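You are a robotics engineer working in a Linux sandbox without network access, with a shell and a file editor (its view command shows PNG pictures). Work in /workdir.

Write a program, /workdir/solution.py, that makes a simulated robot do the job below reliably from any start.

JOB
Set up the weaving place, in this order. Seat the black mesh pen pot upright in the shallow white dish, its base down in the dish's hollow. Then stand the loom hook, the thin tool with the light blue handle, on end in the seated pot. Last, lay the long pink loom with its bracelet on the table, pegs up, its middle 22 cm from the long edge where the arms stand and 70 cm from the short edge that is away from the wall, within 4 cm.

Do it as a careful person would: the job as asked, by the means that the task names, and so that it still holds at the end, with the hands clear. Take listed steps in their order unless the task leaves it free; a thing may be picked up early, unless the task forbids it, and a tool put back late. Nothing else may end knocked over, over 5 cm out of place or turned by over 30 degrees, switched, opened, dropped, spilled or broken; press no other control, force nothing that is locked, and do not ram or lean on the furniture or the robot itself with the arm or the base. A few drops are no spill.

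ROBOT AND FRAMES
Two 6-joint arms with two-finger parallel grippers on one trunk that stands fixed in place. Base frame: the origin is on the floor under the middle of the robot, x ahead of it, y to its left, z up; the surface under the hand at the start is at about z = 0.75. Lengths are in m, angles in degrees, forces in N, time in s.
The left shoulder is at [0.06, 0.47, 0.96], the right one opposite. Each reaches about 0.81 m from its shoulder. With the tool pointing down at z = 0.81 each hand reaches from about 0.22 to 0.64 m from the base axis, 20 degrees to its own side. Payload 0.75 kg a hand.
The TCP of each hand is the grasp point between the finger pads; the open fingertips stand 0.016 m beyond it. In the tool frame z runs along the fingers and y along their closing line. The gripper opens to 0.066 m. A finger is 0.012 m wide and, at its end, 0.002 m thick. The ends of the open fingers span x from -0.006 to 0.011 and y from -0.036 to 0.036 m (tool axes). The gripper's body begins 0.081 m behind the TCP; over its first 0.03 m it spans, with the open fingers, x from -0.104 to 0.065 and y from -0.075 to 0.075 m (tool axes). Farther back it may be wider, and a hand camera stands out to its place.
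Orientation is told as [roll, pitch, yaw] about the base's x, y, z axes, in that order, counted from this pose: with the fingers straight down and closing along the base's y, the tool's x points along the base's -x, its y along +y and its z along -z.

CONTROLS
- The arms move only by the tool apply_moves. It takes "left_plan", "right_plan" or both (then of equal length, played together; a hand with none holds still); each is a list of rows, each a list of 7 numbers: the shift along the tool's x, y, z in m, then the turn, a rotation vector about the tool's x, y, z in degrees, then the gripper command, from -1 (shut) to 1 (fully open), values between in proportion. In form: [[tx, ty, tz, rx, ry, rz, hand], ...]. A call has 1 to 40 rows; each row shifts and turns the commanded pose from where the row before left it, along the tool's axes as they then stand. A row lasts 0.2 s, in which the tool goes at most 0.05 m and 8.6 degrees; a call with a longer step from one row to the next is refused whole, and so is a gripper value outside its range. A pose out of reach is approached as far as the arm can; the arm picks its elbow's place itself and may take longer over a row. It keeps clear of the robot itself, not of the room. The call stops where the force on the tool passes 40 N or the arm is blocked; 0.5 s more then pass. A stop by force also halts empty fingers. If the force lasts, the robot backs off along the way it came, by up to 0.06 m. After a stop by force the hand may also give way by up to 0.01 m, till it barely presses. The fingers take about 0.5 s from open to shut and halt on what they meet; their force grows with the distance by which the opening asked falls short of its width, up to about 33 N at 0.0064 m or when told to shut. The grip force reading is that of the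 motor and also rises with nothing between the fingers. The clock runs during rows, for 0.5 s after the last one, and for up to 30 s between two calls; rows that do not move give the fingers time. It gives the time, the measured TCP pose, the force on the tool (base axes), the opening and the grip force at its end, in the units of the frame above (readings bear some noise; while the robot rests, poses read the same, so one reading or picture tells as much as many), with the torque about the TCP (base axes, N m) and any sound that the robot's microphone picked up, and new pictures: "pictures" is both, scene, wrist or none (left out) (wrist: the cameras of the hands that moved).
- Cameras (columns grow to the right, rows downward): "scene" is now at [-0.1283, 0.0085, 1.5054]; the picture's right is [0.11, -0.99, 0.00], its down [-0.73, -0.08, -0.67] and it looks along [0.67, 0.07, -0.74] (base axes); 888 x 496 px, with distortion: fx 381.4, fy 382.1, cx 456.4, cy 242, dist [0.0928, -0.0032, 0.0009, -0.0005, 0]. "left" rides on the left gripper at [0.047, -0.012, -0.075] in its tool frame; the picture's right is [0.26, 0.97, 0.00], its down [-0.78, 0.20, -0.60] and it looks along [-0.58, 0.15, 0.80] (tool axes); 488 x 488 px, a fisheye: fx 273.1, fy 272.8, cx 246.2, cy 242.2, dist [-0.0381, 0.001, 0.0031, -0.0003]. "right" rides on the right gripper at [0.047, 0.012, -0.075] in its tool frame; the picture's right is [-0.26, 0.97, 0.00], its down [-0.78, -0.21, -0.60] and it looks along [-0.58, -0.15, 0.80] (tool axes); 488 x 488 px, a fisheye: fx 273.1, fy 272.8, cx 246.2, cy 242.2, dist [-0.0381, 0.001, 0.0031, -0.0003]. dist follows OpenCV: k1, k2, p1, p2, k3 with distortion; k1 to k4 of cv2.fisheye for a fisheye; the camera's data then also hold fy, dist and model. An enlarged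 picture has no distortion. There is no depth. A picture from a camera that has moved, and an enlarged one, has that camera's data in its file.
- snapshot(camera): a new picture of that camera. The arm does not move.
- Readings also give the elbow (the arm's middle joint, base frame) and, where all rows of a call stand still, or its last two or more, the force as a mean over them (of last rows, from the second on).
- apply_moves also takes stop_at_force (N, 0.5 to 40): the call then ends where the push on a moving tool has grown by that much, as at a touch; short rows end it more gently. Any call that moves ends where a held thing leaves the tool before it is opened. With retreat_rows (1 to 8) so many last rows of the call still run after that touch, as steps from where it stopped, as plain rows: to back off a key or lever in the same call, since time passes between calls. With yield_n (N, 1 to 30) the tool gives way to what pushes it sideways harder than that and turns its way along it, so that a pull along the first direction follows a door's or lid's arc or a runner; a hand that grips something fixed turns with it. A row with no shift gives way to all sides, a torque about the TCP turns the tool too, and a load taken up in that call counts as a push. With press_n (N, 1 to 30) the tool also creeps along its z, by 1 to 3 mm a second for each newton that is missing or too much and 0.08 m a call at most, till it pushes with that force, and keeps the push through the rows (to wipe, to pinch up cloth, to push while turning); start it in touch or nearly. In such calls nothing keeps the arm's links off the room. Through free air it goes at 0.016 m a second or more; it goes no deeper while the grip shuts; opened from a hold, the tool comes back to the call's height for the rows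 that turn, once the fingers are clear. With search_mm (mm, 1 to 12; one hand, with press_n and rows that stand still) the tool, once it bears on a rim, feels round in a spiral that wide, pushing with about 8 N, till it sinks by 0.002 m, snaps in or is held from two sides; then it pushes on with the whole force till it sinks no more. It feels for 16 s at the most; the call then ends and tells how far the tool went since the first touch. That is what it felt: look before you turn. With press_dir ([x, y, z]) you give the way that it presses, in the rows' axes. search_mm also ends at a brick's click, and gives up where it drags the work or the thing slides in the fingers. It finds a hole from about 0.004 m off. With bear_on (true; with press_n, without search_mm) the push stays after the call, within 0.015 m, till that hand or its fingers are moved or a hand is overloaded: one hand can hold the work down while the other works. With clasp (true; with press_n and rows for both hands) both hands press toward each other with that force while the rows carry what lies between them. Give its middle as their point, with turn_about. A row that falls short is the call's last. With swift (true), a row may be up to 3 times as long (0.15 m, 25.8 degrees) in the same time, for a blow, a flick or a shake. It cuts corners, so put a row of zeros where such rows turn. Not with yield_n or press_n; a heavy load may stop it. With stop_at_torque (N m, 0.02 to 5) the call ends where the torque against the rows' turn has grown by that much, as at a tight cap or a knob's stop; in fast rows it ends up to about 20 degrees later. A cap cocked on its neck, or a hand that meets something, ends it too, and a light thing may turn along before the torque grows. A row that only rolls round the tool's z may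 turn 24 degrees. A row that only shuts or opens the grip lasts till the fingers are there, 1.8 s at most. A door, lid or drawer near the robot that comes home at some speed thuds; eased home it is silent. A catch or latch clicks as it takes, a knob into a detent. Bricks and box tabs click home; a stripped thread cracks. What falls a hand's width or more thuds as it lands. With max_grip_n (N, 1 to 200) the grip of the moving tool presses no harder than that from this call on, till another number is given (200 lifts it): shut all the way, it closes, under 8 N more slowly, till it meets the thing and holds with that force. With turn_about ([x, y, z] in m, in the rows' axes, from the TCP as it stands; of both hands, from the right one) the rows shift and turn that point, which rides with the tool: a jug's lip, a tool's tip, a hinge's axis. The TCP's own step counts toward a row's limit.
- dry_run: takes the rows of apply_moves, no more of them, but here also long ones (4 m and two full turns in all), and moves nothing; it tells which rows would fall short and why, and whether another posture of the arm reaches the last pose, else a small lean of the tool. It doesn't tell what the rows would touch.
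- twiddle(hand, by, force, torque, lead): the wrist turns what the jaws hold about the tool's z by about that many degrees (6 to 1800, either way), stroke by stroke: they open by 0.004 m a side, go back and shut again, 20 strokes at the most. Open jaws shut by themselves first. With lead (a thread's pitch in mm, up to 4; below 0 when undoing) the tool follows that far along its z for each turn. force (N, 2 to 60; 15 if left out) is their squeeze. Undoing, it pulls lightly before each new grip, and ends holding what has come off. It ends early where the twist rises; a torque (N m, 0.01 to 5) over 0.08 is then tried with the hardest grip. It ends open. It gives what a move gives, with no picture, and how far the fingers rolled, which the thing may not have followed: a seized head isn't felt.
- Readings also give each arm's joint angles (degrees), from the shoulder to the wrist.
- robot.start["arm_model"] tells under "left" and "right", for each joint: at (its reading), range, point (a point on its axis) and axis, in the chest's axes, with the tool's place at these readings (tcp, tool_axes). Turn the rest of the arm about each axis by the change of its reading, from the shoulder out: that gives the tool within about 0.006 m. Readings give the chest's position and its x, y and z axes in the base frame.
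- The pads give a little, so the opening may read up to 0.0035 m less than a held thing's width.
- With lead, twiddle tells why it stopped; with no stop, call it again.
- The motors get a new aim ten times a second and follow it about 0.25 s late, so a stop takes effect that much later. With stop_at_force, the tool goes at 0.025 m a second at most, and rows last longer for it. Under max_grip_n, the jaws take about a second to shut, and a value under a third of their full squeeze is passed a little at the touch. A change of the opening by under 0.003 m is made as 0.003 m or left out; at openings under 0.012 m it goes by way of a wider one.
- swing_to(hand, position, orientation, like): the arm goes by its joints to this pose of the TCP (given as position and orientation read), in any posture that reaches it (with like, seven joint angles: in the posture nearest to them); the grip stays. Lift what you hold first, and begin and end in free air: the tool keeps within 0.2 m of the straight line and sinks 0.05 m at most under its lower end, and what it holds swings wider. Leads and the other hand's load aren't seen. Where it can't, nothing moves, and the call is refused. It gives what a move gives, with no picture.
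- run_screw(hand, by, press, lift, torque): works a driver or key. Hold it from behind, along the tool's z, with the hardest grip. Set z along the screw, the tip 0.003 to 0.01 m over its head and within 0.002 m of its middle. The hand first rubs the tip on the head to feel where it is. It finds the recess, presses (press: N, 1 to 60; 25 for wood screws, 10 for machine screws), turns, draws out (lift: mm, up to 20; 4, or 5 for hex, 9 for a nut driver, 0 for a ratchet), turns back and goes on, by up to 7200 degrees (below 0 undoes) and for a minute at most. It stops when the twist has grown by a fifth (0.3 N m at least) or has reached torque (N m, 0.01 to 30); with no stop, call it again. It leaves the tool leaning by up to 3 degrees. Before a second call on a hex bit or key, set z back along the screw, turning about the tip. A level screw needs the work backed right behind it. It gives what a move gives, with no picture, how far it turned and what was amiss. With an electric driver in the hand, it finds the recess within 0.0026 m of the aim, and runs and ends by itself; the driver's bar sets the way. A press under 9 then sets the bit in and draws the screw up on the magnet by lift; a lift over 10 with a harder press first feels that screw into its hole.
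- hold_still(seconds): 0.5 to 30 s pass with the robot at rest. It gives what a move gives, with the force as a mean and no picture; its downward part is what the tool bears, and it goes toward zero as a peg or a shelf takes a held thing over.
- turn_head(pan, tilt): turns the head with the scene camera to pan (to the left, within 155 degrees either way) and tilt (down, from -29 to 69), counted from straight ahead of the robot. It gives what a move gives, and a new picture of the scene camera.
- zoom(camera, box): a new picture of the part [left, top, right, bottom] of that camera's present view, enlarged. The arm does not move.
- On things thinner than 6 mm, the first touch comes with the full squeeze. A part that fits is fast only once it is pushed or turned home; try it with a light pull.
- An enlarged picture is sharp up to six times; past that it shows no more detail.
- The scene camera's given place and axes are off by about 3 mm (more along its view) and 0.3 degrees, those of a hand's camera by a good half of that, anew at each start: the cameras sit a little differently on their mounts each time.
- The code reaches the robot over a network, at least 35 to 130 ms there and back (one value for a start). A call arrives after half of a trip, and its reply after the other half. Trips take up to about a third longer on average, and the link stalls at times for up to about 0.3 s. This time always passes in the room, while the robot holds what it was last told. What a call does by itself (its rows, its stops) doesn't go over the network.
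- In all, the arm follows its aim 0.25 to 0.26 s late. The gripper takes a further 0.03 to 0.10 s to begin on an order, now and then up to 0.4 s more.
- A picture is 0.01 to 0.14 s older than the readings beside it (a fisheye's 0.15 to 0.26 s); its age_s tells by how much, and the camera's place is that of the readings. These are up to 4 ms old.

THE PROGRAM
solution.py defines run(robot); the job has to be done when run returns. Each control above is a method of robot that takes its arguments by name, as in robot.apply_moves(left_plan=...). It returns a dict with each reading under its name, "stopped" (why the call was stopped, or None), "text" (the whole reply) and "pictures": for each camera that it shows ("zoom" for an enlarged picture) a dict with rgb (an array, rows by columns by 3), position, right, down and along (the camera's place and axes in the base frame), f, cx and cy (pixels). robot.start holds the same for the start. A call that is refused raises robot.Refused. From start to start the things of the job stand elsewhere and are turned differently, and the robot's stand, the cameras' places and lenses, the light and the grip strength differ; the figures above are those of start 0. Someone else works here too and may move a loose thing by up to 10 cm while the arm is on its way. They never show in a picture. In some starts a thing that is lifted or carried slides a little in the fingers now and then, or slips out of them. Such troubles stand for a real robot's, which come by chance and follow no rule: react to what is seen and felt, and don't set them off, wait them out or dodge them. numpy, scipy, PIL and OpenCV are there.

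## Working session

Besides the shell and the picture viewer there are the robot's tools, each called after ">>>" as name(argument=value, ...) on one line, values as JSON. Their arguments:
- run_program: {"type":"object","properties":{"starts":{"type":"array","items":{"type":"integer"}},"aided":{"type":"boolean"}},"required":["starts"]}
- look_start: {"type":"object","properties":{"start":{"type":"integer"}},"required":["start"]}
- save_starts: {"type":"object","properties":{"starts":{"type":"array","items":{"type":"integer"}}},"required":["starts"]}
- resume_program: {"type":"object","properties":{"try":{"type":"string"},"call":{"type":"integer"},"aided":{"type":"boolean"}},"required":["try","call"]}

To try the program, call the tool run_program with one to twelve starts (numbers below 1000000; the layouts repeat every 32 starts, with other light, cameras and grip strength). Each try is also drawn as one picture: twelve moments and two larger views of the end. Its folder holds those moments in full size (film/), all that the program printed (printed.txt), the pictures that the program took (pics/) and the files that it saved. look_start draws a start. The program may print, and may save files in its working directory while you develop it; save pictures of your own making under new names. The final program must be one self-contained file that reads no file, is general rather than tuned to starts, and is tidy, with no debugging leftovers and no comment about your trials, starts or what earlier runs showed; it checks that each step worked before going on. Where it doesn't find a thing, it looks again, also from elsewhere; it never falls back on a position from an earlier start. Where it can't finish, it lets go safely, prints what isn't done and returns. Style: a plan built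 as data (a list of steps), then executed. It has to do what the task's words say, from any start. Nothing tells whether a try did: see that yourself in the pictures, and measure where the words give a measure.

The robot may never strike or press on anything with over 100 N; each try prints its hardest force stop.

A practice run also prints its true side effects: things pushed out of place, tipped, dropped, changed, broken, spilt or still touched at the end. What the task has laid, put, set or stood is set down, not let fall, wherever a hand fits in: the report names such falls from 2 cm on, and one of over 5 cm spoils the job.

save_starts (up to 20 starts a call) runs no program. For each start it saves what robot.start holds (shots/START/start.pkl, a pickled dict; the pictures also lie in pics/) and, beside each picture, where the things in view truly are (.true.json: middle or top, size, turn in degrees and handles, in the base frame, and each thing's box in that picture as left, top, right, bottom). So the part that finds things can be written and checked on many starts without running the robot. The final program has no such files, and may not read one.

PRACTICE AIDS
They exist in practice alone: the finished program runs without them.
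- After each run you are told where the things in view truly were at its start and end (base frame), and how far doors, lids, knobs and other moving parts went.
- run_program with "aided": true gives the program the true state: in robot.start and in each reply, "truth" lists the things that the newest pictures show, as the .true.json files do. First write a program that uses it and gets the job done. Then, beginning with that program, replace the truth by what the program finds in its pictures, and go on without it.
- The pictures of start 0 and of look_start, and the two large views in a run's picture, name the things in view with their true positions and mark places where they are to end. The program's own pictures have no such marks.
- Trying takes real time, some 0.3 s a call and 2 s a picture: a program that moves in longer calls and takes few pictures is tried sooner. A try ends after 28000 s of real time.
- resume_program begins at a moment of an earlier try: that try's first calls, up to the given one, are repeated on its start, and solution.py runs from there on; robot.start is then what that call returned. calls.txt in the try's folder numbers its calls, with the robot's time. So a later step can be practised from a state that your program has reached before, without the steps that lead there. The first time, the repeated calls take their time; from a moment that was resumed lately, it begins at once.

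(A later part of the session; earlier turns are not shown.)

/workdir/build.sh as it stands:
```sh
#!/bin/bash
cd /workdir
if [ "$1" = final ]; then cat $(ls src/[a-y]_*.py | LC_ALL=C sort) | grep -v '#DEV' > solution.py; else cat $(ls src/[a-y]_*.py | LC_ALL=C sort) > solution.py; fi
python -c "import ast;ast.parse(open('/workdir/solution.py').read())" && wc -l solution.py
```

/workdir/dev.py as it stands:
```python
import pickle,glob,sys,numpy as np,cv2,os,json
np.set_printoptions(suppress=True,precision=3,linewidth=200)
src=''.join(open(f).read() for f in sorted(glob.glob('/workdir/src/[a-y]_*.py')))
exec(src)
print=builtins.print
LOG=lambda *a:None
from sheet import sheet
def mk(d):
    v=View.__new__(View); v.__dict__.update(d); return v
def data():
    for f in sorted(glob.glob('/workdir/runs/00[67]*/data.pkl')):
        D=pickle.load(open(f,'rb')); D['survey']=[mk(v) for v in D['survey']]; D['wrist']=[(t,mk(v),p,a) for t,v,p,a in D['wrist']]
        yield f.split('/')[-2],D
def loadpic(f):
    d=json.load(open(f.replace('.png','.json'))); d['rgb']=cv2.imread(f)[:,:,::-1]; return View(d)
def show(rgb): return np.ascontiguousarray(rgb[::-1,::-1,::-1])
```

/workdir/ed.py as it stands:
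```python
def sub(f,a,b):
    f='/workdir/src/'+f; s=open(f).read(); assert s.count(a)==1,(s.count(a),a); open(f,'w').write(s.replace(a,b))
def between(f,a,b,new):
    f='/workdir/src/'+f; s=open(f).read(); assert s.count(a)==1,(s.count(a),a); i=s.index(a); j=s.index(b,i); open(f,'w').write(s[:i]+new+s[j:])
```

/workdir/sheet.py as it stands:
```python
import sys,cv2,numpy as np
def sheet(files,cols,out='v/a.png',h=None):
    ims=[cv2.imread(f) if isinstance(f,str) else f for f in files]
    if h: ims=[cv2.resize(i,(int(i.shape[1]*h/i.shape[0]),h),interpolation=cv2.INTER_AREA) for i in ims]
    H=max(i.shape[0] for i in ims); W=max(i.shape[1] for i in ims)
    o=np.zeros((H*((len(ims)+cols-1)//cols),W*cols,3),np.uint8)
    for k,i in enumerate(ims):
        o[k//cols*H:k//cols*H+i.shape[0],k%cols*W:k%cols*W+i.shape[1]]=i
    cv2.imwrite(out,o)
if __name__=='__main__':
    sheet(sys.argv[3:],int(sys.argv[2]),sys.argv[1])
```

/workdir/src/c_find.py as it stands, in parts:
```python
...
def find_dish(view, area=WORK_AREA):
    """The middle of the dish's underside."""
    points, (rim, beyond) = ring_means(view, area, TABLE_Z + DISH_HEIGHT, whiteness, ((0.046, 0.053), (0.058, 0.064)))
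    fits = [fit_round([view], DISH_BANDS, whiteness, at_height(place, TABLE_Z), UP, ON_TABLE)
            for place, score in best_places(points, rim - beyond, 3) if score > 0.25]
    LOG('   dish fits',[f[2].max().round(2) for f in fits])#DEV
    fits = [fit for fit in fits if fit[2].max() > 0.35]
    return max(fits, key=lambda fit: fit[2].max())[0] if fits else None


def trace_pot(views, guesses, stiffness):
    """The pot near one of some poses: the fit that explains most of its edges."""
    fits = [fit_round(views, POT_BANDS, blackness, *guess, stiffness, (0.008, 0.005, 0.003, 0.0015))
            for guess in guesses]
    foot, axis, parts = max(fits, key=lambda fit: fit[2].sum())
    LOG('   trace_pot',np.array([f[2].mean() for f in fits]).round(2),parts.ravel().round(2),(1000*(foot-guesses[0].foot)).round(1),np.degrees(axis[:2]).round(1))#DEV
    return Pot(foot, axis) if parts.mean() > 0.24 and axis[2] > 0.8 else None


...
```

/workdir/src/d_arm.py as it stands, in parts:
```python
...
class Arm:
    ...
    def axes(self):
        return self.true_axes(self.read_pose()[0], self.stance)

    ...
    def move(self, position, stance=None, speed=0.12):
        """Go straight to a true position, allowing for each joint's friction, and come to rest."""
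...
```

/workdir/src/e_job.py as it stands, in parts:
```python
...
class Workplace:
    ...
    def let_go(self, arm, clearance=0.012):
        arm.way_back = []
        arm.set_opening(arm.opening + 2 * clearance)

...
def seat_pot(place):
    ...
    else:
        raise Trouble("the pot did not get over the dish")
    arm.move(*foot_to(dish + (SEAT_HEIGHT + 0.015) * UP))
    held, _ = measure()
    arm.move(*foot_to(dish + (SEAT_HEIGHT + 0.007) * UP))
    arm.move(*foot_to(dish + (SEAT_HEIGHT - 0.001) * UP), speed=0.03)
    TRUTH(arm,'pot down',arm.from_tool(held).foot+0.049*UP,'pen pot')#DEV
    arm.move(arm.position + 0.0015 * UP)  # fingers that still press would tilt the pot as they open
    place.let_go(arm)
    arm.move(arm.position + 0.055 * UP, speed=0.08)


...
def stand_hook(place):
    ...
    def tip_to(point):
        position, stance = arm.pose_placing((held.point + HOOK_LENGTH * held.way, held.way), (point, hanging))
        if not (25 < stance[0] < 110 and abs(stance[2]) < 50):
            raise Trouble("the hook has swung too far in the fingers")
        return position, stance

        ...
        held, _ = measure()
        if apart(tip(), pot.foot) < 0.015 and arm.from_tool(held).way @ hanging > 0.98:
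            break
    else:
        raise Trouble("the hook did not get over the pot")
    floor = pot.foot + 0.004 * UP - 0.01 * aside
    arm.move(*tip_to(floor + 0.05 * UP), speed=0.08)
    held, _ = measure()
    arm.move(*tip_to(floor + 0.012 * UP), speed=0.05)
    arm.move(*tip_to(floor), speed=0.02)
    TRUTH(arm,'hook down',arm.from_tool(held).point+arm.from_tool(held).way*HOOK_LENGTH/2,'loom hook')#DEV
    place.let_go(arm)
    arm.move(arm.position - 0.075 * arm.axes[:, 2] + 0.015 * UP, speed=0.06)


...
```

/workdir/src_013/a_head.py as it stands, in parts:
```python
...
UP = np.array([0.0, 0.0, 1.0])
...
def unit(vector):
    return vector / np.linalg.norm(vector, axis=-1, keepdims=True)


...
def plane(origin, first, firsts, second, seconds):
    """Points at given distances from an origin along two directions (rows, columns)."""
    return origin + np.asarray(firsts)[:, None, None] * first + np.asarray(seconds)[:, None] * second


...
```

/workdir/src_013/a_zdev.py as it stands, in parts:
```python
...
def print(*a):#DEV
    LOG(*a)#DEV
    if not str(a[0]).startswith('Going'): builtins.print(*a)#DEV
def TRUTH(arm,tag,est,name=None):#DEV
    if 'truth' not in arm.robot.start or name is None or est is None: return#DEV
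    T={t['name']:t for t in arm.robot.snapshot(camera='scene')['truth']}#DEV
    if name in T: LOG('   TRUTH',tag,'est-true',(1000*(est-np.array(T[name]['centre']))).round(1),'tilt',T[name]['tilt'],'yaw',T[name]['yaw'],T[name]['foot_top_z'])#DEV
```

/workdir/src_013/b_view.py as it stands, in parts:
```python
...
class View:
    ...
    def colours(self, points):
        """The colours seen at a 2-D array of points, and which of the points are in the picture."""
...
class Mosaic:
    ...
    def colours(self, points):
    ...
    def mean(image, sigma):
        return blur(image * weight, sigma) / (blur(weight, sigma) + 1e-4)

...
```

```bash
cd /workdir && cat > summ.py <<'E'
import sys,glob,re,numpy as np
for d in sorted(glob.glob(f'runs/{sys.argv[1]}_*'),key=lambda d:int(d.split('start')[1])):
    L=open(d+'/log.txt').read().split('\n')
    tilt=[re.search(r'tilt (\d+)',l).group(1) for l in L if 'TRUTH pot ' in l]
    seat=[l for l in L if 'seated?' in l][-1].split('?')[1]
    sc=[max(map(float,re.search(r'trace_pot \[(.*?)\]',l).group(1).split())) for l in L if 'trace_pot' in l]
    un=sum('look' in l and 'False' in l for l in L)
    cov=[l.split()[2] for l in L if 'standing cover' in l]
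    dish=[max(map(float,re.findall(r'\(([\d.]+)\)',l) or [0])) for l in L if 'dish fits' in l]
    print(d[5:],'tilt',','.join(tilt),'seat',re.sub(r'\s+',' ',seat),'minpot',sorted(s for s in sc if s>0.2)[:2],'junk',max([s for s in sc if s<=0.2] or [0]),'unm',un,'cover',cov[-2:],'dish',min(dish),'T',sum('Trouble' in l for l in L))
E
python summ.py 016; for s in 19 26 17; do grep -B4 -A4 "TRUTH pot down" runs/016_start$s/log.txt | cut -c1-150; done
```

```text
016_start11 tilt 0,2,2,2,2 seat  [-1.591 -2.066 15. ] [0.928 1.793] minpot [0.32, 0.36] junk 0.14 unm 0 cover ['1.0', '1.0'] dish 0.75 T 0
016_start12 tilt 0,0,0,1,1,1 seat  [ 0.421 -0.389 15. ] [-2.462 0.344] minpot [0.35, 0.36] junk 0.1 unm 0 cover ['1.0', '1.0'] dish 0.68 T 1
016_start13 tilt 0,0,1,1,1,1 seat  [-1.547 -0.485 15. ] [0.773 0.623] minpot [0.32, 0.34] junk 0.09 unm 0 cover ['1.0', '1.0'] dish 0.62 T 1
016_start16 tilt 0,1,1,1,1 seat  [-0.48 -0.385 15. ] [-0.499 0.543] minpot [0.32, 0.39] junk 0.13 unm 0 cover ['1.0', '1.0'] dish 0.74 T 0
016_start17 tilt 0,1,3,3,3 seat  [-0.117 0.795 15. ] [-1.108 -1.195] minpot [0.34, 0.37] junk 0.14 unm 0 cover ['1.0', '1.0'] dish 0.74 T 0
016_start18 tilt 0,1,2,2,2,2 seat  [-2.008 -1.509 15. ] [2.073 1.175] minpot [0.31, 0.33] junk 0.13 unm 0 cover ['1.0', '1.0'] dish 0.75 T 1
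016_start19 tilt 0,1,4,4,4 seat  [ 0.276 4.111 15. ] [-1.383 -4.511] minpot [0.39, 0.41] junk 0.12 unm 0 cover ['1.0', '1.0'] dish 0.67 T 0
016_start21 tilt 0,1,2,2,2 seat  [ 0.55 -0.83 15. ] [-1.795 0.869] minpot [0.31, 0.35] junk 0.1 unm 0 cover ['1.0', '1.0'] dish 0.62 T 0
016_start22 tilt 0,1,2,2,2 seat  [-1.802 -1.96 15. ] [1.57 1.597] minpot [0.33, 0.36] junk 0.1 unm 0 cover ['1.0', '1.0'] dish 0.78 T 0
016_start23 tilt 0,1,1,1,1 seat  [-1.953 -0.851 15. ] [1.205 0.943] minpot [0.31, 0.33] junk 0.07 unm 0 cover ['1.0', '1.0'] dish 0.61 T 0
016_start24 tilt 0,1,3,3,3 seat  [-0.858 -0.748 15. ] [-2.161 0.74 ] minpot [0.25, 0.29] junk 0.11 unm 0 cover ['1.0', '1.0'] dish 0.47 T 0
016_start26 tilt 0,1,3,3,3 seat  [ 1.031 0.864 15. ] [-2.86 -1.244] minpot [0.35, 0.39] junk 0.09 unm 0 cover ['1.0', '1.0'] dish 0.56 T 0
   TRUTH held pot est-true [-1.7 -2.8  1.8] tilt 0 yaw 36.0 [0.775, 0.874]
   engaged 0.033 Pot(foot=array([0.043, 0.039, 0.067]), axis=array([-0.49 , -0.027, -0.871]))
   move 46.0 right [0.345 0.007 0.853] [29.4  0.   0.9] err [ 0.6  0.3 -2. ] [-0.6 -0.1 -0.3] open 0.006
   move 47.5 right [0.345 0.007 0.845] [29.4  0.   0.9] err [1.1 1.8 3.7] [ 0.1 -0.1 -0.1] open 0.006
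   TRUTH pot down est-true [-1.2 -3.1  1.7] tilt 1 yaw 36.0 [0.766, 0.865]
   move 48.8 right [0.346 0.009 0.85 ] [29.4  0.   0.9] err [-0.2  0.1  0.1] [-0.3  0.1  0.3] open 0.006
   move 52.3 right [0.346 0.01  0.906] [29.4  0.   0.9] err [-0.1  0.1 -1.4] [0. 0. 0.] open 0.03
   move 54.9 right [0.346 0.01  0.99 ] [29.4  0.   0.9] err [0.2 0.4 0.2] [0.1 0.  0. ] open 0.03
   dish fits [np.float64(0.93), np.float64(0.17), np.float64(0.17)]
   TRUTH held pot est-true [-0.5  5.1  0.7] tilt 1 yaw -29.0 [0.781, 0.881]
   engaged 0.03 Pot(foot=array([0.047, 0.04 , 0.067]), axis=array([-0.517, -0.054, -0.854]))
   move 44.4 right [0.445 0.016 0.856] [30.6  0.  -8.9] err [-1.3 -1.4  0.4] [-0.   0.2  0.1] open 0.006
   move 45.7 right [0.445 0.016 0.848] [30.6  0.  -8.9] err [-0.8  0.1  1.3] [-0.1  0.1 -0.1] open 0.006
   TRUTH pot down est-true [-0.3  4.8 -0.8] tilt 1 yaw -28.0 [0.766, 0.864]
   move 47.0 right [0.444 0.016 0.85 ] [30.6  0.  -8.9] err [ 0.9  0.2 -0.8] [ 0.1 -0.2 -0.2] open 0.006
   move 50.3 right [0.445 0.016 0.905] [30.6  0.  -8.9] err [ 0.5 -0.2 -1.8] [-0.3 -0.1  0.1] open 0.03
   move 52.8 right [0.446 0.016 0.99 ] [30.6  0.  -8.9] err [-0.2 -0.5  1.3] [-0.3 -0.2 -0.3] open 0.03
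   dish fits [np.float64(0.69), np.float64(0.21), np.float64(0.18)]
   TRUTH held pot est-true [-2.6 -1.   2.2] tilt 0 yaw 10.0 [0.774, 0.872]
   engaged 0.034 Pot(foot=array([0.044, 0.039, 0.065]), axis=array([-0.492, -0.045, -0.869]))
   move 43.9 right [ 0.343 -0.038  0.852] [30.4  0.  -6.3] err [-0.1 -0.7 -1.9] [-0.1 -0.1 -0.2] open 0.007
   move 45.3 right [ 0.343 -0.038  0.844] [30.4  0.  -6.3] err [-0.5  1.   3.3] [0.3 0.1 0.5] open 0.007
   TRUTH pot down est-true [-3.3 -1.6  1.3] tilt 1 yaw 10.0 [0.764, 0.865]
   move 46.5 right [ 0.342 -0.037  0.849] [30.4  0.  -6.3] err [-0.  -0.1 -1. ] [ 0.  -0.  -0.3] open 0.007
   move 49.8 right [ 0.343 -0.037  0.904] [30.4  0.  -6.3] err [0.6 0.2 0.2] [-0.2  0.1  0.2] open 0.031
   move 52.3 right [ 0.344 -0.037  0.99 ] [30.4  0.  -6.3] err [-0.2  0.9 -0.1] [-0.2 -0.1  0.1] open 0.031
   dish fits [np.float64(0.93), np.float64(0.18), np.float64(0.15)]
```

```bash
cd /workdir && for s in 11 12 13 16 17 18 19 21 22 23 24 26; do echo $s $(grep -B1 "TRUTH hook down" runs/016_start$s/log.txt | sed 's/.*err//; s/TRUTH hook down//' | tr '\n' ' '); done; grep -n "trace_pot \[0.2[0-9]" -B3 runs/016_start24/log.txt | cut -c1-160;  grep -n "dish fits \[np.float64(0.47" -B5 runs/016_start24/log.txt | cut -c1-160
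```

```text
11 [ 0.1 0.6 -0.3] [0.1 0.2 0.2] open 0.011 est-true [ 3.6 5.2 -3.3] tilt 85 yaw -52.0 [0.77, 0.914]
12 [0.4 0.4 0.5] [-0.1 -0.2 0.2] open 0.011 est-true [-3.4 0. 0.6] tilt 87 yaw -37.0 [0.767, 0.911]
13 [-0.2 0.5 -0. ] [-0. 0.3 -0.1] open 0.011 est-true [-8.3 2.8 -0.9] tilt 87 yaw -43.0 [0.769, 0.912]
16 [0.1 0.3 0. ] [-0.2 0.1 -0.2] open 0.01 est-true [0.9 0. 0.1] tilt 88 yaw -37.0 [0.767, 0.911]
17 [0.7 1.5 0.5] [-0. 0. 0.2] open 0.01 est-true [-2. 0.2 1.6] tilt 88 yaw -36.0 [0.766, 0.91]
18 [0.6 0.5 0.7] [ 0. 0.1 -0. ] open 0.01 est-true [-2.1 8.2 1.8] tilt 103 yaw -51.0 [0.766, 0.909]
19 [-0.2 0.5 0.2] [ 0.2 -0.1 -0. ] open 0.01 est-true [-0.7 -2. 1.3] tilt 88 yaw -33.0 [0.766, 0.91]
21 [ 1.2 0.8 -0. ] [ 0.2 -0. -0. ] open 0.011 est-true [-0.2 1.1 0.1] tilt 88 yaw -34.0 [0.767, 0.911]
22 [ 0.1 -0.3 -1.8] [-0.4 0.4 0.3] open 0.01 est-true [-0.7 0.2 -1.9] tilt 90 yaw -37.0 [0.767, 0.911]
23 [0.1 0.5 0.2] [0.2 0.1 0.1] open 0.01 est-true [-2.1 3.7 0.3] tilt 88 yaw -37.0 [0.767, 0.911]
24 [ 0.2 0.2 -0.3] [-0.1 -0.1 -0.4] open 0.01 est-true [-7. 3.4 -0.1] tilt 91 yaw -23.0 [0.767, 0.91]
26 [ 0. -0.8 -0.6] [-0.3 0.1 0.1] open 0.01 est-true [-0.9 7.6 -1.6] tilt 87 yaw -49.0 [0.768, 0.911]
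31-   dish [0.6   0.461 0.   ]
32-   move 41.6 left [0.391 0.036 0.862] [24.8  0.  16.9] err [ 0.3 -0.2 -0.6] [-0.3 -0.2  0. ] open 0.003
33-   look left True [-2.48  -0.493 -0.776] [ 0.622 -0.007 -0.698]
34:   trace_pot [0.28 0.29] [0.19 0.33 0.29 0.32 0.31 0.28] [-0.8 -1.9 -0.8] [-0.3 -0.5]
--
79-   trace_hook [((115), (115), 115, 83), ((595), (603), 603, 87)] [13.652  3.334 11.909] [10.658 15.583  6.262]
80-   TRUTH held hook seen est-true [-4.1  1.4 -1.8] tilt 111 yaw 32.0 [0.917, 1.055]
81-   ways [ 0.158 -0.106 -0.982] [ 0.361  0.174 -0.916]
82:   trace_pot [0.25] [0.01 0.58 0.31 0.24 0.01 0.38] [ 1.1  2.7 -0. ] [-3.1 -1.8]
25-   move 37.0 left [0.39  0.038 0.879] [23.9  0.  15.8] err [-0.1  0.3 -2. ] [-0.2 -0.   0.2] open 0.003
26-   look left True [-3.477 -0.798 -0.257] [ 0.759  0.015 -0.684]
27-   trace_pot [0.31 0.32] [0.38 0.38 0.15 0.38 0.38 0.28] [-1.7  1.7  0.2] [ 1.  -0.6]
28-   TRUTH held pot est-true [-3.   2.8 -2.4] tilt 1 yaw -86.0 [0.796, 0.895]
29-   engaged 0.032 Pot(foot=array([ 0.036, -0.043,  0.07 ]), axis=array([-0.405,  0.107, -0.908]))
30:   dish fits [np.float64(0.47)]
```

View /workdir/runs/016_start19/film.png

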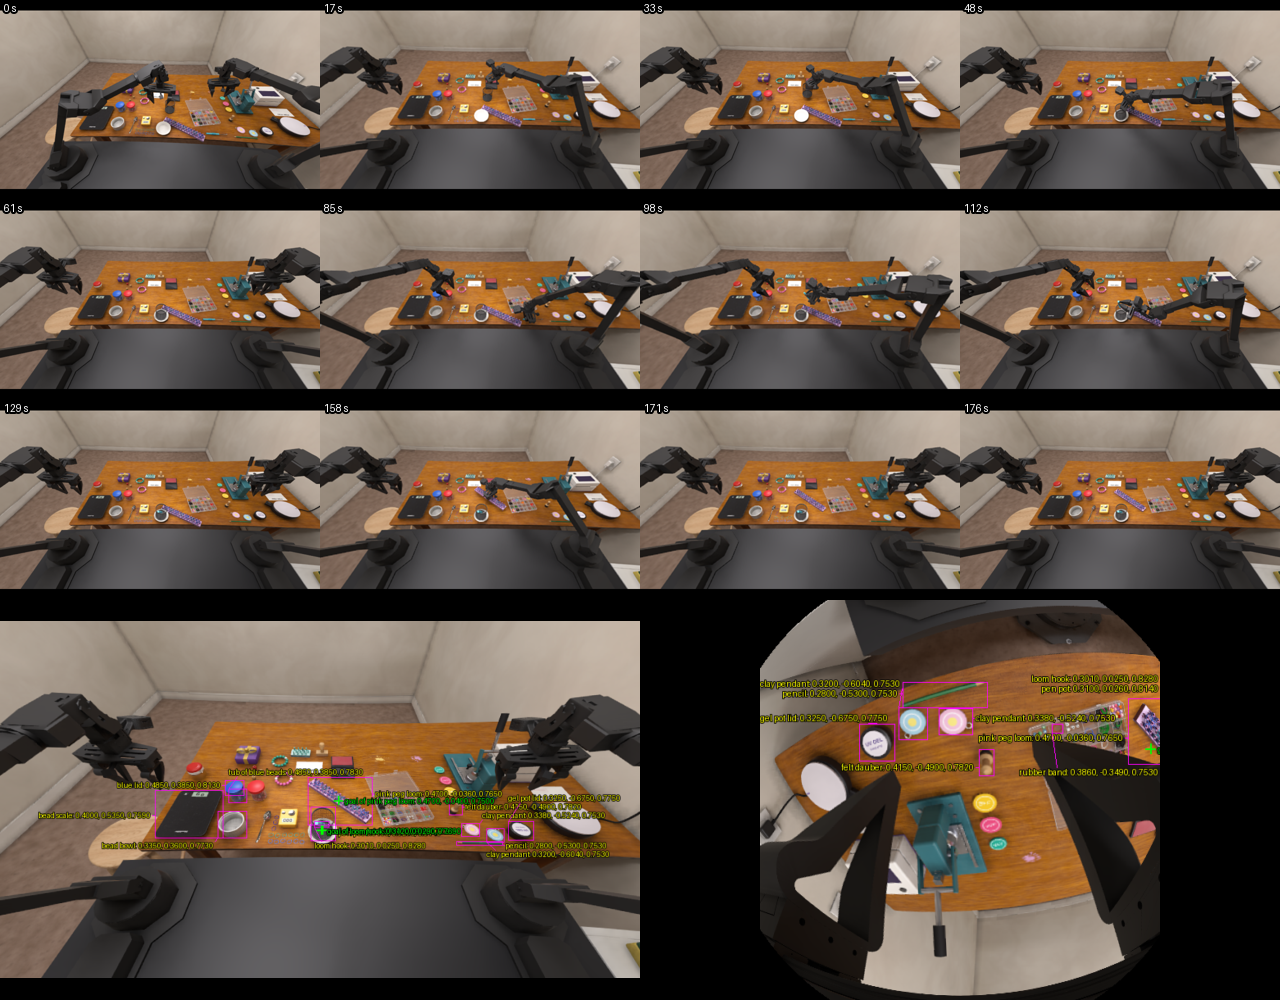

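```bash
cd /workdir && python - <<'E'
from dev import *
ims=[]
for s in (19,17,26):
    C=[c for c in pickle.load(open(f'runs/016_start{s}/cases.pkl','rb')) if isinstance(c[2],tuple)]
    z,w,g,res=C[-1]; z,w=mk(z),mk(w)
    ims.append(z.rgb[:,:,::-1].copy())
    p=res[0]; ahead=unit(p-w.position); ac=unit(np.cross(ahead,UP))
    ims.append(w.colours(plane(p,-UP,np.arange(-0.03,0.2,0.0004),ac,np.arange(-0.12,0.12,0.0004)))[0][:,:,::-1].copy())
    ims[-1]=np.clip(255*(ims[-1]/255.)**0.55,0,255).astype(np.uint8)
sheet(ims,4,'v/a.png',h=520)
E
ls runs/016_start19/film
```

```text
00_0s.png
01_17s.png
02_33s.png
03_48s.png
04_61s.png
05_85s.png
06_98s.png
07_112s.png
08_129s.png
09_158s.png
10_171s.png
11_176s.png
```

View /workdir/v/a.png

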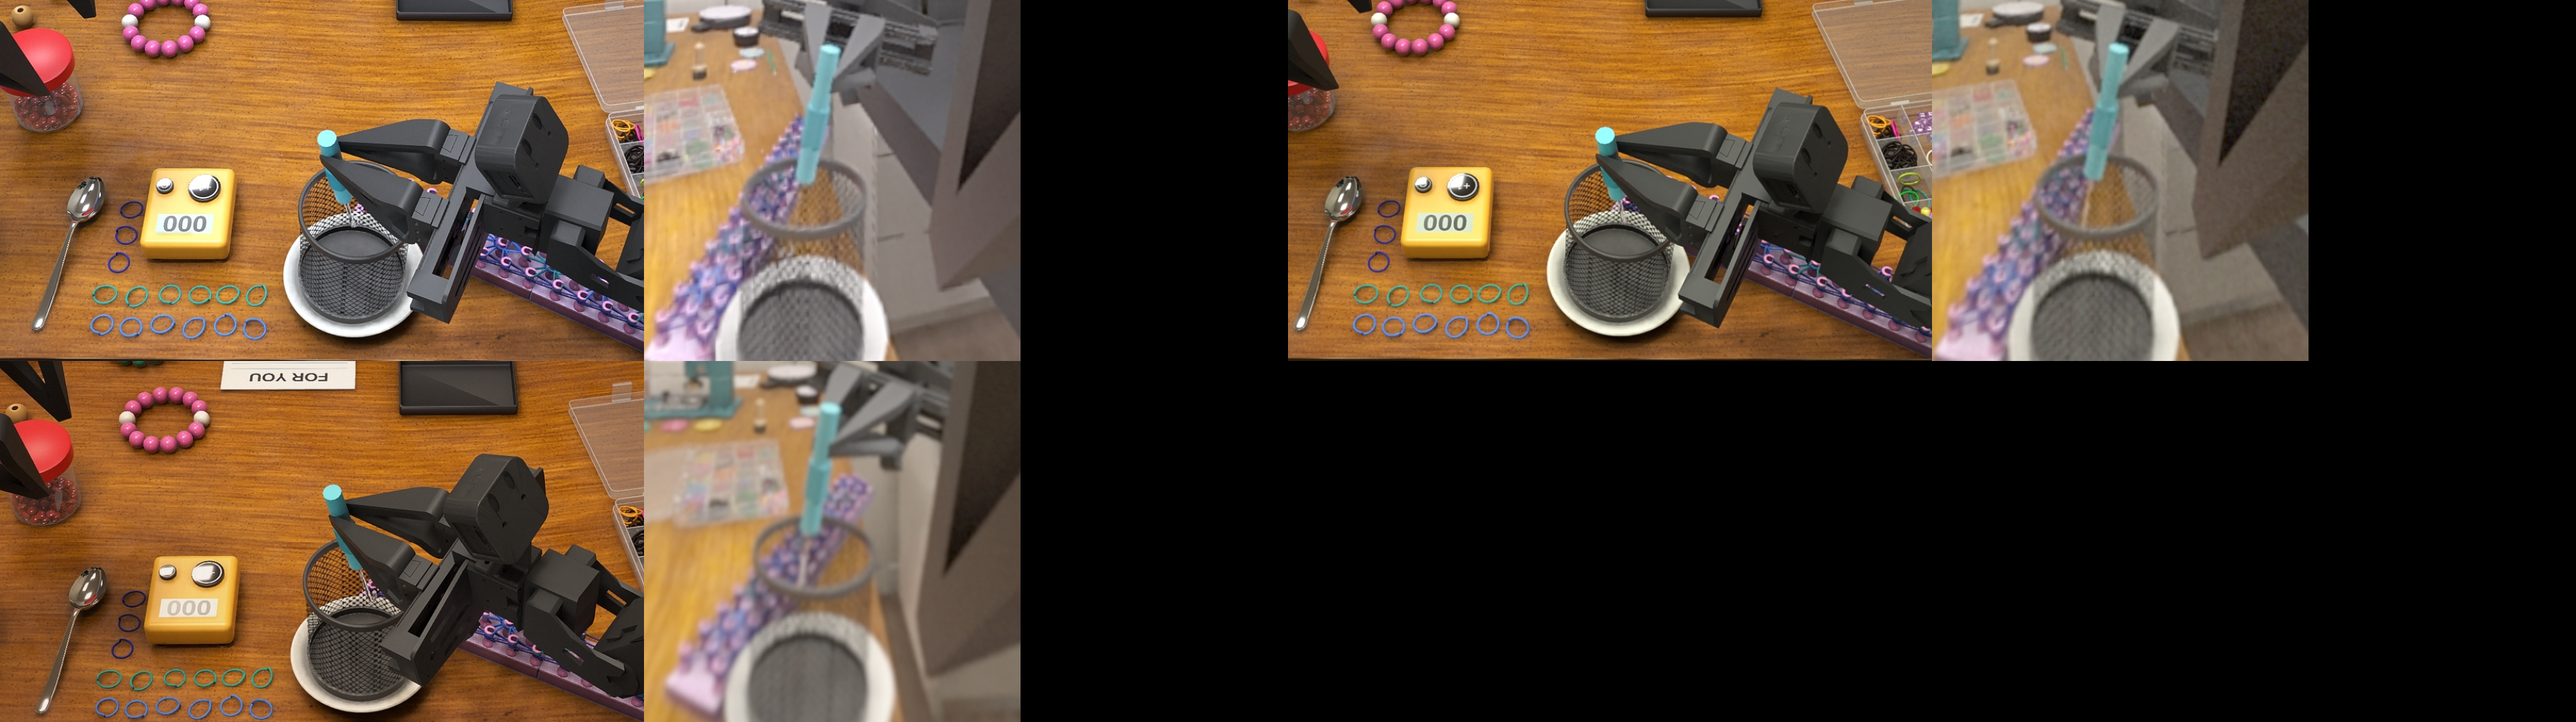

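```bash
cd /workdir && python - <<'E'
from ed import *
sub('c_find.py','parts.mean() > 0.24','parts.mean() > 0.21')
sub('c_find.py','fit[2].max() > 0.35','fit[2].max() > 0.33')
sub('e_job.py','''    arm.move(*tip_to(floor + 0.012 * UP), speed=0.05)
''','''    TRUTH(arm,'potA',pot.foot,'pen pot')#DEV
    arm.move(*tip_to(floor + 0.012 * UP), speed=0.05)
    TRUTH(arm,'potB',pot.foot,'pen pot')#DEV
''')
sub('e_job.py','''    place.let_go(arm)
    arm.move(arm.position - 0.075 * arm.axes[:, 2] + 0.015 * UP, speed=0.06)
''','''    TRUTH(arm,'potC',pot.foot,'pen pot')#DEV
    place.let_go(arm)
    TRUTH(arm,'potD',pot.foot,'pen pot')#DEV
    arm.move(arm.position - 0.075 * arm.axes[:, 2] + 0.015 * UP, speed=0.06)
    TRUTH(arm,'potE',pot.foot,'pen pot')#DEV
''')
E
./build.sh; rm -rf runs/00[3589]* runs/010* runs/011* runs/014*
```

```text
1220 solution.py
```

>>> run_program(starts=[51,49,58,28,30,31], aided=true)

```text
start 51: the program ran to its end; ended at 168 s after 143 calls; force stops 0; side effects: none; picture: runs/017_start51/film.png
truly, at the start (base frame, m): pen pot middle [0.495, -0.021, 0.799], turned 17.0 degrees; dish top [0.31, 0.025, 0.758], turned -90.0 degrees; loom hook middle [0.29, -0.352, 0.756], turned -90.0 degrees; pot top [0.495, -0.021, 0.754], turned 17.0 degrees; pink peg loom middle [0.32, -0.118, 0.765], turned -27.0 degrees; craft table top [0.53, -0.19, 0.75], turned -90.0 degrees; count key middle [0.384, 0.148, 0.78], slid to -0.0 (shut 0.0, open 0.002); clear key middle [0.386, 0.18, 0.78], slid to -0.0 (shut 0.0, open 0.002); band counter middle [0.37, 0.16, 0.764], turned 90.0 degrees; rubber band middle [0.304, 0.102, 0.751]; rubber band middle [0.304, 0.124, 0.751]; rubber band middle [0.303, 0.145, 0.751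]; bead dish middle [0.31, 0.025, 0.762], turned -90.0 degrees; rubber band middle [0.278, 0.124, 0.751]; rubber band middle [0.275, 0.102, 0.751]; rubber band middle [0.303, 0.169, 0.751]
truly, at the end (base frame, m): pen pot middle [0.31, 0.025, 0.814], turned 36.0 degrees; dish top [0.31, 0.025, 0.758], turned -90.0 degrees; loom hook middle [0.303, 0.027, 0.828], turned -30.0 degrees; pot top [0.31, 0.026, 0.769], turned 36.0 degrees; pink peg loom middle [0.465, -0.046, 0.765], turned -39.0 degrees; craft table top [0.53, -0.19, 0.75], turned -90.0 degrees; pencil middle [0.28, -0.53, 0.753], turned 180.0 degrees; felt dauber middle [0.415, -0.49, 0.782], turned -90.0 degrees; clay pendant middle [0.338, -0.524, 0.753], turned -30.0 degrees; bead bowl middle [0.335, 0.36, 0.773], turned -90.0 degrees; bead scale middle [0.4, 0.535, 0.759], turned 90.0 degrees; blue lid middle [0.485, 0.385, 0.813], turned -90.0 degrees; clay pendant middle [0.32, -0.604, 0.753], turned -130.0 degrees; gel pot lid middle [0.325, -0.675, 0.775], turned 90.0 degrees; tub of blue beads middle [0.485, 0.385, 0.783], turned -90.0 degrees; red lid middle [0.49, 0.3, 0.813], turned -90.0 degrees
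truly, parts that move: count key slides from 0 (shut) to 2 (open) mm: -0 at the start, -0 to -0 on the way, -0 at the end; clear key slides from 0 (shut) to 2 (open) mm: -0 at the start, -0 to -0 on the way, -0 at the end; ink pad lid turns from 0 (shut) to 180 (open) degrees: 180 at the start, 180 to 180 on the way, 180 at the end

start 49: the program ran to its end; ended at 169 s after 143 calls; force stops 0; side effects: none; picture: runs/017_start49/film.png
truly, at the start (base frame, m): pen pot middle [0.487, -0.068, 0.799], turned -11.0 degrees; dish top [0.31, -0.025, 0.758], turned -90.0 degrees; loom hook middle [0.29, -0.402, 0.756], turned -90.0 degrees; pot top [0.487, -0.068, 0.754], turned -11.0 degrees; pink peg loom middle [0.32, -0.168, 0.765], turned -27.0 degrees; craft table top [0.53, -0.24, 0.75], turned -90.0 degrees; count key middle [0.384, 0.098, 0.78], slid to -0.0 (shut 0.0, open 0.002); bead dish middle [0.31, -0.025, 0.762], turned -90.0 degrees; rubber band middle [0.275, 0.052, 0.751]; rubber band middle [0.304, 0.052, 0.751]; rubber band middle [0.278, 0.074, 0.751]; rubber band middle [0.304, 0.074, 0.751]; clear key middle [0.386, 0.13, 0.78], slid to -0.0 (shut 0.0, open 0.002); rubber band middle [0.276, 0.097, 0.751]; rubber band middle [0.303, 0.095, 0.751]; band counter middle [0.37, 0.11, 0.764], turned 90.0 degrees
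truly, at the end (base frame, m): pen pot middle [0.312, -0.024, 0.814], turned 8.0 degrees; dish top [0.312, -0.024, 0.758], turned -91.0 degrees; loom hook middle [0.308, -0.03, 0.828], turned 21.0 degrees; pot top [0.313, -0.023, 0.769], turned 8.0 degrees; pink peg loom middle [0.465, -0.09, 0.765], turned -35.0 degrees; craft table top [0.53, -0.24, 0.75], turned -90.0 degrees; bead scale middle [0.4, 0.485, 0.759], turned 90.0 degrees; felt dauber middle [0.415, -0.54, 0.782], turned -90.0 degrees; pencil middle [0.28, -0.58, 0.753], turned 180.0 degrees; clay pendant middle [0.338, -0.574, 0.753], turned -30.0 degrees; bead bowl middle [0.335, 0.31, 0.773], turned -90.0 degrees; blue lid middle [0.485, 0.335, 0.813], turned -90.0 degrees; loom band middle [0.357, -0.3, 0.761], turned -86.0 degrees; clay pendant middle [0.32, -0.654, 0.753], turned -130.0 degrees; clear bead box middle [0.425, -0.345, 0.76], turned -80.0 degrees; bead scale tare button middle [0.486, 0.54, 0.769], slid to -0.0 (shut 0.0, open 0.002)
truly, parts that move: count key slides from 0 (shut) to 2 (open) mm: -0 at the start, -0 to -0 on the way, -0 at the end; clear key slides from 0 (shut) to 2 (open) mm: -0 at the start, -0 to -0 on the way, -0 at the end; ink pad lid turns from 0 (shut) to 180 (open) degrees: 180 at the start, 180 to 180 on the way, 180 at the end; bead scale tare button slides from 0 (shut) to 2 (open) mm: -0 at the start, -0 to -0 on the way, -0 at the end

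start 58: the program ran to its end; ended at 205 s after 165 calls; force stops 0; side effects: none; picture: runs/017_start58/film.png
truly, at the start (base frame, m): pen pot middle [0.594, -0.091, 0.799], turned -50.0 degrees; dish top [0.41, 0.025, 0.758], turned -90.0 degrees; loom hook middle [0.373, -0.368, 0.756], turned -96.0 degrees; pot top [0.594, -0.091, 0.754], turned -50.0 degrees; pink peg loom middle [0.42, -0.118, 0.765], turned -27.0 degrees; craft table top [0.63, -0.19, 0.75], turned -90.0 degrees; rubber band middle [0.375, 0.102, 0.751]; bead dish middle [0.41, 0.025, 0.762], turned -90.0 degrees; rubber band middle [0.378, 0.124, 0.751]; rubber band middle [0.376, 0.147, 0.751]; rubber band middle [0.378, 0.171, 0.751]; rubber band middle [0.403, 0.169, 0.751]; rubber band middle [0.375, 0.194, 0.751]; count key middle [0.484, 0.148, 0.78], slid to -0.0 (shut 0.0, open 0.002); rubber band middle [0.401, 0.195, 0.751]; rubber band middle [0.377, 0.217, 0.751]
truly, at the end (base frame, m): pen pot middle [0.412, 0.025, 0.814], turned -26.0 degrees; dish top [0.412, 0.026, 0.758], turned -90.0 degrees; loom hook middle [0.406, 0.028, 0.827], turned -54.0 degrees; pot top [0.414, 0.027, 0.769], turned -26.0 degrees; pink peg loom middle [0.566, -0.04, 0.765], turned -40.0 degrees; craft table top [0.63, -0.19, 0.75], turned -90.0 degrees; pencil middle [0.38, -0.53, 0.753], turned 180.0 degrees; clay pendant middle [0.438, -0.525, 0.753], turned -30.0 degrees; bead bowl middle [0.435, 0.36, 0.773], turned -90.0 degrees; clay pendant middle [0.42, -0.604, 0.753], turned -130.0 degrees; felt dauber middle [0.515, -0.49, 0.782], turned -90.0 degrees; bead scale middle [0.5, 0.535, 0.759], turned 90.0 degrees; gel pot lid middle [0.425, -0.675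, 0.775], turned 90.0 degrees; pot of glazing gel middle [0.425, -0.675, 0.763], turned 90.0 degrees; blue lid middle [0.585, 0.385, 0.813], turned -90.0 degrees; rubber band middle [0.377, 0.217, 0.751]
truly, parts that move: count key slides from 0 (shut) to 2 (open) mm: -0 at the start, -0 to -0 on the way, -0 at the end; bead box lid turns from 0 (shut) to 186 (open) degrees: 186 at the start, 186 to 186 on the way, 186 at the end; ink pad lid turns from 0 (shut) to 180 (open) degrees: 180 at the start, 180 to 180 on the way, 180 at the end; clear key slides from 0 (shut) to 2 (open) mm: -0 at the start, -0 to -0 on the way, -0 at the end
Trouble: the pot is no longer where it was

start 28: the program ran to its end; ended at 169 s after 143 calls; force stops 0; side effects: none; picture: runs/017_start28/film.png
truly, at the start (base frame, m): pen pot middle [0.474, 0.15, 0.799], turned 81.0 degrees; dish top [0.31, 0.025, 0.758], turned -90.0 degrees; loom hook middle [0.294, -0.355, 0.756], turned 90.0 degrees; pot top [0.474, 0.15, 0.754], turned 81.0 degrees; pink peg loom middle [0.32, -0.118, 0.765], turned -27.0 degrees; craft table top [0.53, -0.19, 0.75], turned -90.0 degrees; count key middle [0.384, 0.148, 0.78], slid to -0.0 (shut 0.0, open 0.002); starburst bracelet middle [0.32, -0.12, 0.774], turned -27.0 degrees; clear key middle [0.386, 0.18, 0.78], slid to -0.0 (shut 0.0, open 0.002); band counter middle [0.37, 0.16, 0.764], turned 90.0 degrees; letter bead middle [0.364, -0.21, 0.762], turned -169.0 degrees; letter bead middle [0.353, -0.23, 0.762], turned -88.0 degrees; letter bead middle [0.372, -0.208, 0.762], turned 10.0 degrees; rubber band middle [0.303, 0.145, 0.751]; letter bead middle [0.352, -0.238, 0.762], turned 97.0 degrees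; rubber band middle [0.304, 0.124, 0.751]
truly, at the end (base frame, m): pen pot middle [0.31, 0.025, 0.814], turned 49.0 degrees; dish top [0.31, 0.025, 0.758], turned -90.0 degrees; loom hook middle [0.303, 0.026, 0.828], turned -28.0 degrees; pot top [0.311, 0.026, 0.769], turned 49.0 degrees; pink peg loom middle [0.471, -0.045, 0.765], turned -43.0 degrees; craft table top [0.53, -0.19, 0.75], turned -90.0 degrees; pencil middle [0.28, -0.53, 0.753], turned 180.0 degrees; felt dauber middle [0.415, -0.49, 0.782], turned -90.0 degrees; bead bowl middle [0.335, 0.36, 0.773], turned -90.0 degrees; clay pendant middle [0.338, -0.524, 0.753], turned -30.0 degrees; blue lid middle [0.485, 0.385, 0.813], turned -90.0 degrees; bead scale middle [0.4, 0.535, 0.759], turned 90.0 degrees; clay pendant middle [0.32, -0.604, 0.753], turned -130.0 degrees; gel pot lid middle [0.325, -0.675, 0.775], turned 90.0 degrees; tub of blue beads middle [0.485, 0.385, 0.783], turned -90.0 degrees; red lid middle [0.49, 0.3, 0.813], turned -90.0 degrees
truly, parts that move: count key slides from 0 (shut) to 2 (open) mm: -0 at the start, -0 to -0 on the way, -0 at the end; clear key slides from 0 (shut) to 2 (open) mm: -0 at the start, -0 to -0 on the way, -0 at the end; press lever turns from 0 (shut) to 62 (open) degrees: -0 at the start, -0 to -0 on the way, -0 at the end

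start 30: the program ran to its end; ended at 189 s after 146 calls; force stops 0; side effects: none; picture: runs/017_start30/film.png
truly, at the start (base frame, m): pen pot middle [0.595, 0.081, 0.799], turned -15.0 degrees; dish top [0.36, 0.025, 0.758], turned -90.0 degrees; loom hook middle [0.34, -0.352, 0.756], turned -90.0 degrees; pink peg loom middle [0.37, -0.118, 0.765], turned -27.0 degrees; craft table top [0.58, -0.19, 0.75], turned -90.0 degrees; starburst bracelet middle [0.37, -0.12, 0.774], turned -27.0 degrees; bead dish middle [0.36, 0.025, 0.762], turned -90.0 degrees; clear bead box middle [0.475, -0.295, 0.76], turned -80.0 degrees; rubber band middle [0.325, 0.102, 0.751]; rubber band middle [0.354, 0.102, 0.751]; bead scale middle [0.45, 0.535, 0.759], turned 90.0 degrees; rubber band middle [0.328, 0.124, 0.751]; rubber band middle [0.354, 0.124, 0.751]; bead scale tare button middle [0.536, 0.59, 0.769], slid to -0.0 (shut 0.0, open 0.002); count key middle [0.434, 0.148, 0.78], slid to -0.0 (shut 0.0, open 0.002); rubber band middle [0.353, 0.145, 0.751]
truly, at the end (base frame, m): pen pot middle [0.36, 0.024, 0.814], turned -37.0 degrees; dish top [0.36, 0.025, 0.758], turned -91.0 degrees; loom hook middle [0.354, 0.018, 0.828], turned 4.0 degrees; pot top [0.361, 0.026, 0.769], turned -37.0 degrees; pink peg loom middle [0.517, -0.042, 0.765], turned -38.0 degrees; craft table top [0.58, -0.19, 0.75], turned -90.0 degrees; pencil middle [0.33, -0.53, 0.753], turned 180.0 degrees; clay pendant middle [0.388, -0.524, 0.753], turned -30.0 degrees; bead bowl middle [0.385, 0.36, 0.773], turned -90.0 degrees; felt dauber middle [0.465, -0.49, 0.782], turned -90.0 degrees; clay pendant middle [0.37, -0.604, 0.753], turned -130.0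 degrees; bead scale middle [0.45, 0.535, 0.759], turned 90.0 degrees; gel pot lid middle [0.375, -0.675, 0.775], turned 90.0 degrees; blue lid middle [0.535, 0.385, 0.813], turned -90.0 degrees; pot of glazing gel middle [0.375, -0.675, 0.763], turned 90.0 degrees; tub of blue beads middle [0.535, 0.385, 0.783], turned -90.0 degrees
truly, parts that move: bead scale tare button slides from 0 (shut) to 2 (open) mm: -0 at the start, -0 to -0 on the way, -0 at the end; count key slides from 0 (shut) to 2 (open) mm: -0 at the start, -0 to -0 on the way, -0 at the end; clear key slides from 0 (shut) to 2 (open) mm: -0 at the start, -0 to -0 on the way, -0 at the end; ink pad lid turns from 0 (shut) to 180 (open) degrees: 180 at the start, 180 to 180 on the way, 180 at the end

start 31: the program ran to its end; ended at 196 s after 164 calls; force stops 0; side effects: none; picture: runs/017_start31/film.png
truly, at the start (base frame, m): pen pot middle [0.54, 0.003, 0.799], turned 90.0 degrees; dish top [0.36, 0.025, 0.758], turned -90.0 degrees; loom hook middle [0.34, -0.352, 0.756], turned -90.0 degrees; pot top [0.54, 0.003, 0.754], turned 90.0 degrees; pink peg loom middle [0.37, -0.118, 0.765], turned -27.0 degrees; craft table top [0.58, -0.19, 0.75], turned -90.0 degrees; count key middle [0.434, 0.148, 0.78], slid to -0.0 (shut 0.0, open 0.002); rubber band middle [0.325, 0.102, 0.751]; rubber band middle [0.328, 0.124, 0.751]; rubber band middle [0.354, 0.102, 0.751]; rubber band middle [0.354, 0.124, 0.751]; clear key middle [0.436, 0.18, 0.78], slid to -0.0 (shut 0.0, open 0.002); rubber band middle [0.326, 0.147, 0.751]; rubber band middle [0.353, 0.145, 0.751]; band counter middle [0.42, 0.16, 0.764], turned 90.0 degrees; bead dish middle [0.36, 0.025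, 0.762], turned -90.0 degrees
truly, at the end (base frame, m): pen pot middle [0.361, 0.026, 0.814], turned 75.0 degrees; dish top [0.361, 0.026, 0.758], turned -90.0 degrees; loom hook middle [0.361, 0.031, 0.828], turned -54.0 degrees; pot top [0.361, 0.025, 0.769], turned 75.0 degrees; pink peg loom middle [0.52, -0.039, 0.765], turned -38.0 degrees; craft table top [0.58, -0.19, 0.75], turned -90.0 degrees; pencil middle [0.33, -0.53, 0.753], turned 180.0 degrees; clay pendant middle [0.388, -0.524, 0.753], turned -30.0 degrees; bead bowl middle [0.385, 0.36, 0.773], turned -90.0 degrees; felt dauber middle [0.465, -0.49, 0.782], turned -90.0 degrees; clay pendant middle [0.37, -0.604, 0.753], turned -130.0 degrees; bead scale middle [0.45, 0.535, 0.759], turned 90.0 degrees; gel pot lid middle [0.375, -0.675, 0.775], turned 90.0 degrees; blue lid middle [0.535, 0.385, 0.813], turned -90.0 degrees; pot of glazing gel middle [0.375, -0.675, 0.763], turned 90.0 degrees; tub of blue beads middle [0.535, 0.385, 0.783], turned -90.0 degrees
truly, parts that move: count key slides from 0 (shut) to 2 (open) mm: -0 at the start, -0 to -0 on the way, -0 at the end; clear key slides from 0 (shut) to 2 (open) mm: -0 at the start, -0 to -0 on the way, -0 at the end; ink pad lid turns from 0 (shut) to 180 (open) degrees: 180 at the start, 180 to 180 on the way, 180 at the end
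Trouble: the pot is no longer where it was
```

```bash
cd /workdir && python summ.py 017; for d in runs/017*; do echo $d $(grep "TRUTH pot[A-E]" $d/log.txt | sed 's/.*pot\([A-E]\).*tilt \([0-9]*\).*\(\[.*\]\)/\1 \2 \3/' | tr '\n' ' ') $(grep "hook down" $d/log.txt | sed 's/.*tilt//'); done
```

```text
017_start28 tilt 0,0,2,2,2 seat  [-1.136 2.018 15. ] [-0.501 -1.562] minpot [0.36, 0.37] junk 0.09 unm 0 cover ['1.0', '1.0'] dish 0.67 T 0
017_start30 tilt 0,0,2,2,2 seat  [-0.33 0.057 15. ] [-0.816 -0.962] minpot [0.37, 0.38] junk 0.09 unm 0 cover ['1.0', '1.0'] dish 0.76 T 0
017_start31 tilt 0,0,1,0,0,0 seat  [-1.108 -1.106 15. ] [0.521 0.605] minpot [0.22, 0.4] junk 0.09 unm 0 cover ['1.0', '1.0'] dish 0.71 T 1
017_start49 tilt 0,2,2,2,2 seat  [-0.463 0.145 15. ] [-0.601 -0.852] minpot [0.38, 0.41] junk 0.16 unm 0 cover ['1.0', '1.0'] dish 0.72 T 0
017_start51 tilt 0,1,1,1,1 seat  [-1.899 -0.436 15. ] [0.796 0.124] minpot [0.27, 0.42] junk 0.07 unm 0 cover ['1.0', '1.0'] dish 0.57 T 0
017_start58 tilt 0,0,1,4,4,4 seat  [ 1.9 1.449 15. ] [-3.625 -2.009] minpot [0.36, 0.37] junk 0.14 unm 0 cover ['1.0', '1.0'] dish 0.68 T 1
runs/017_start28 A 2 [0.763, 0.865] B 2 [0.763, 0.865] C 2 [0.763, 0.865] D 2 [0.763, 0.865] E 2 [0.763, 0.865] 88 yaw -35.0 [0.769, 0.912]
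runs/017_start30 A 2 [0.763, 0.865] B 2 [0.763, 0.865] C 2 [0.763, 0.865] D 2 [0.763, 0.865] E 2 [0.763, 0.865] 88 yaw -39.0 [0.766, 0.91]
runs/017_start31 A 0 [0.765, 0.863] B 0 [0.765, 0.863] C 0 [0.765, 0.863] D 0 [0.765, 0.863] E 0 [0.765, 0.863] 87 yaw -44.0 [0.766, 0.91]
runs/017_start49 A 2 [0.763, 0.865] B 2 [0.763, 0.865] C 2 [0.763, 0.865] D 2 [0.763, 0.865] E 2 [0.763, 0.865] 89 yaw -34.0 [0.766, 0.91]
runs/017_start51 A 1 [0.764, 0.864] B 1 [0.764, 0.864] C 1 [0.764, 0.864] D 1 [0.764, 0.864] E 1 [0.764, 0.864] 88 yaw -34.0 [0.766, 0.91]
runs/017_start58 A 4 [0.761, 0.867] B 4 [0.761, 0.867] C 4 [0.761, 0.867] D 4 [0.761, 0.867] E 4 [0.761, 0.867] 87 yaw -48.0 [0.767, 0.91]
```

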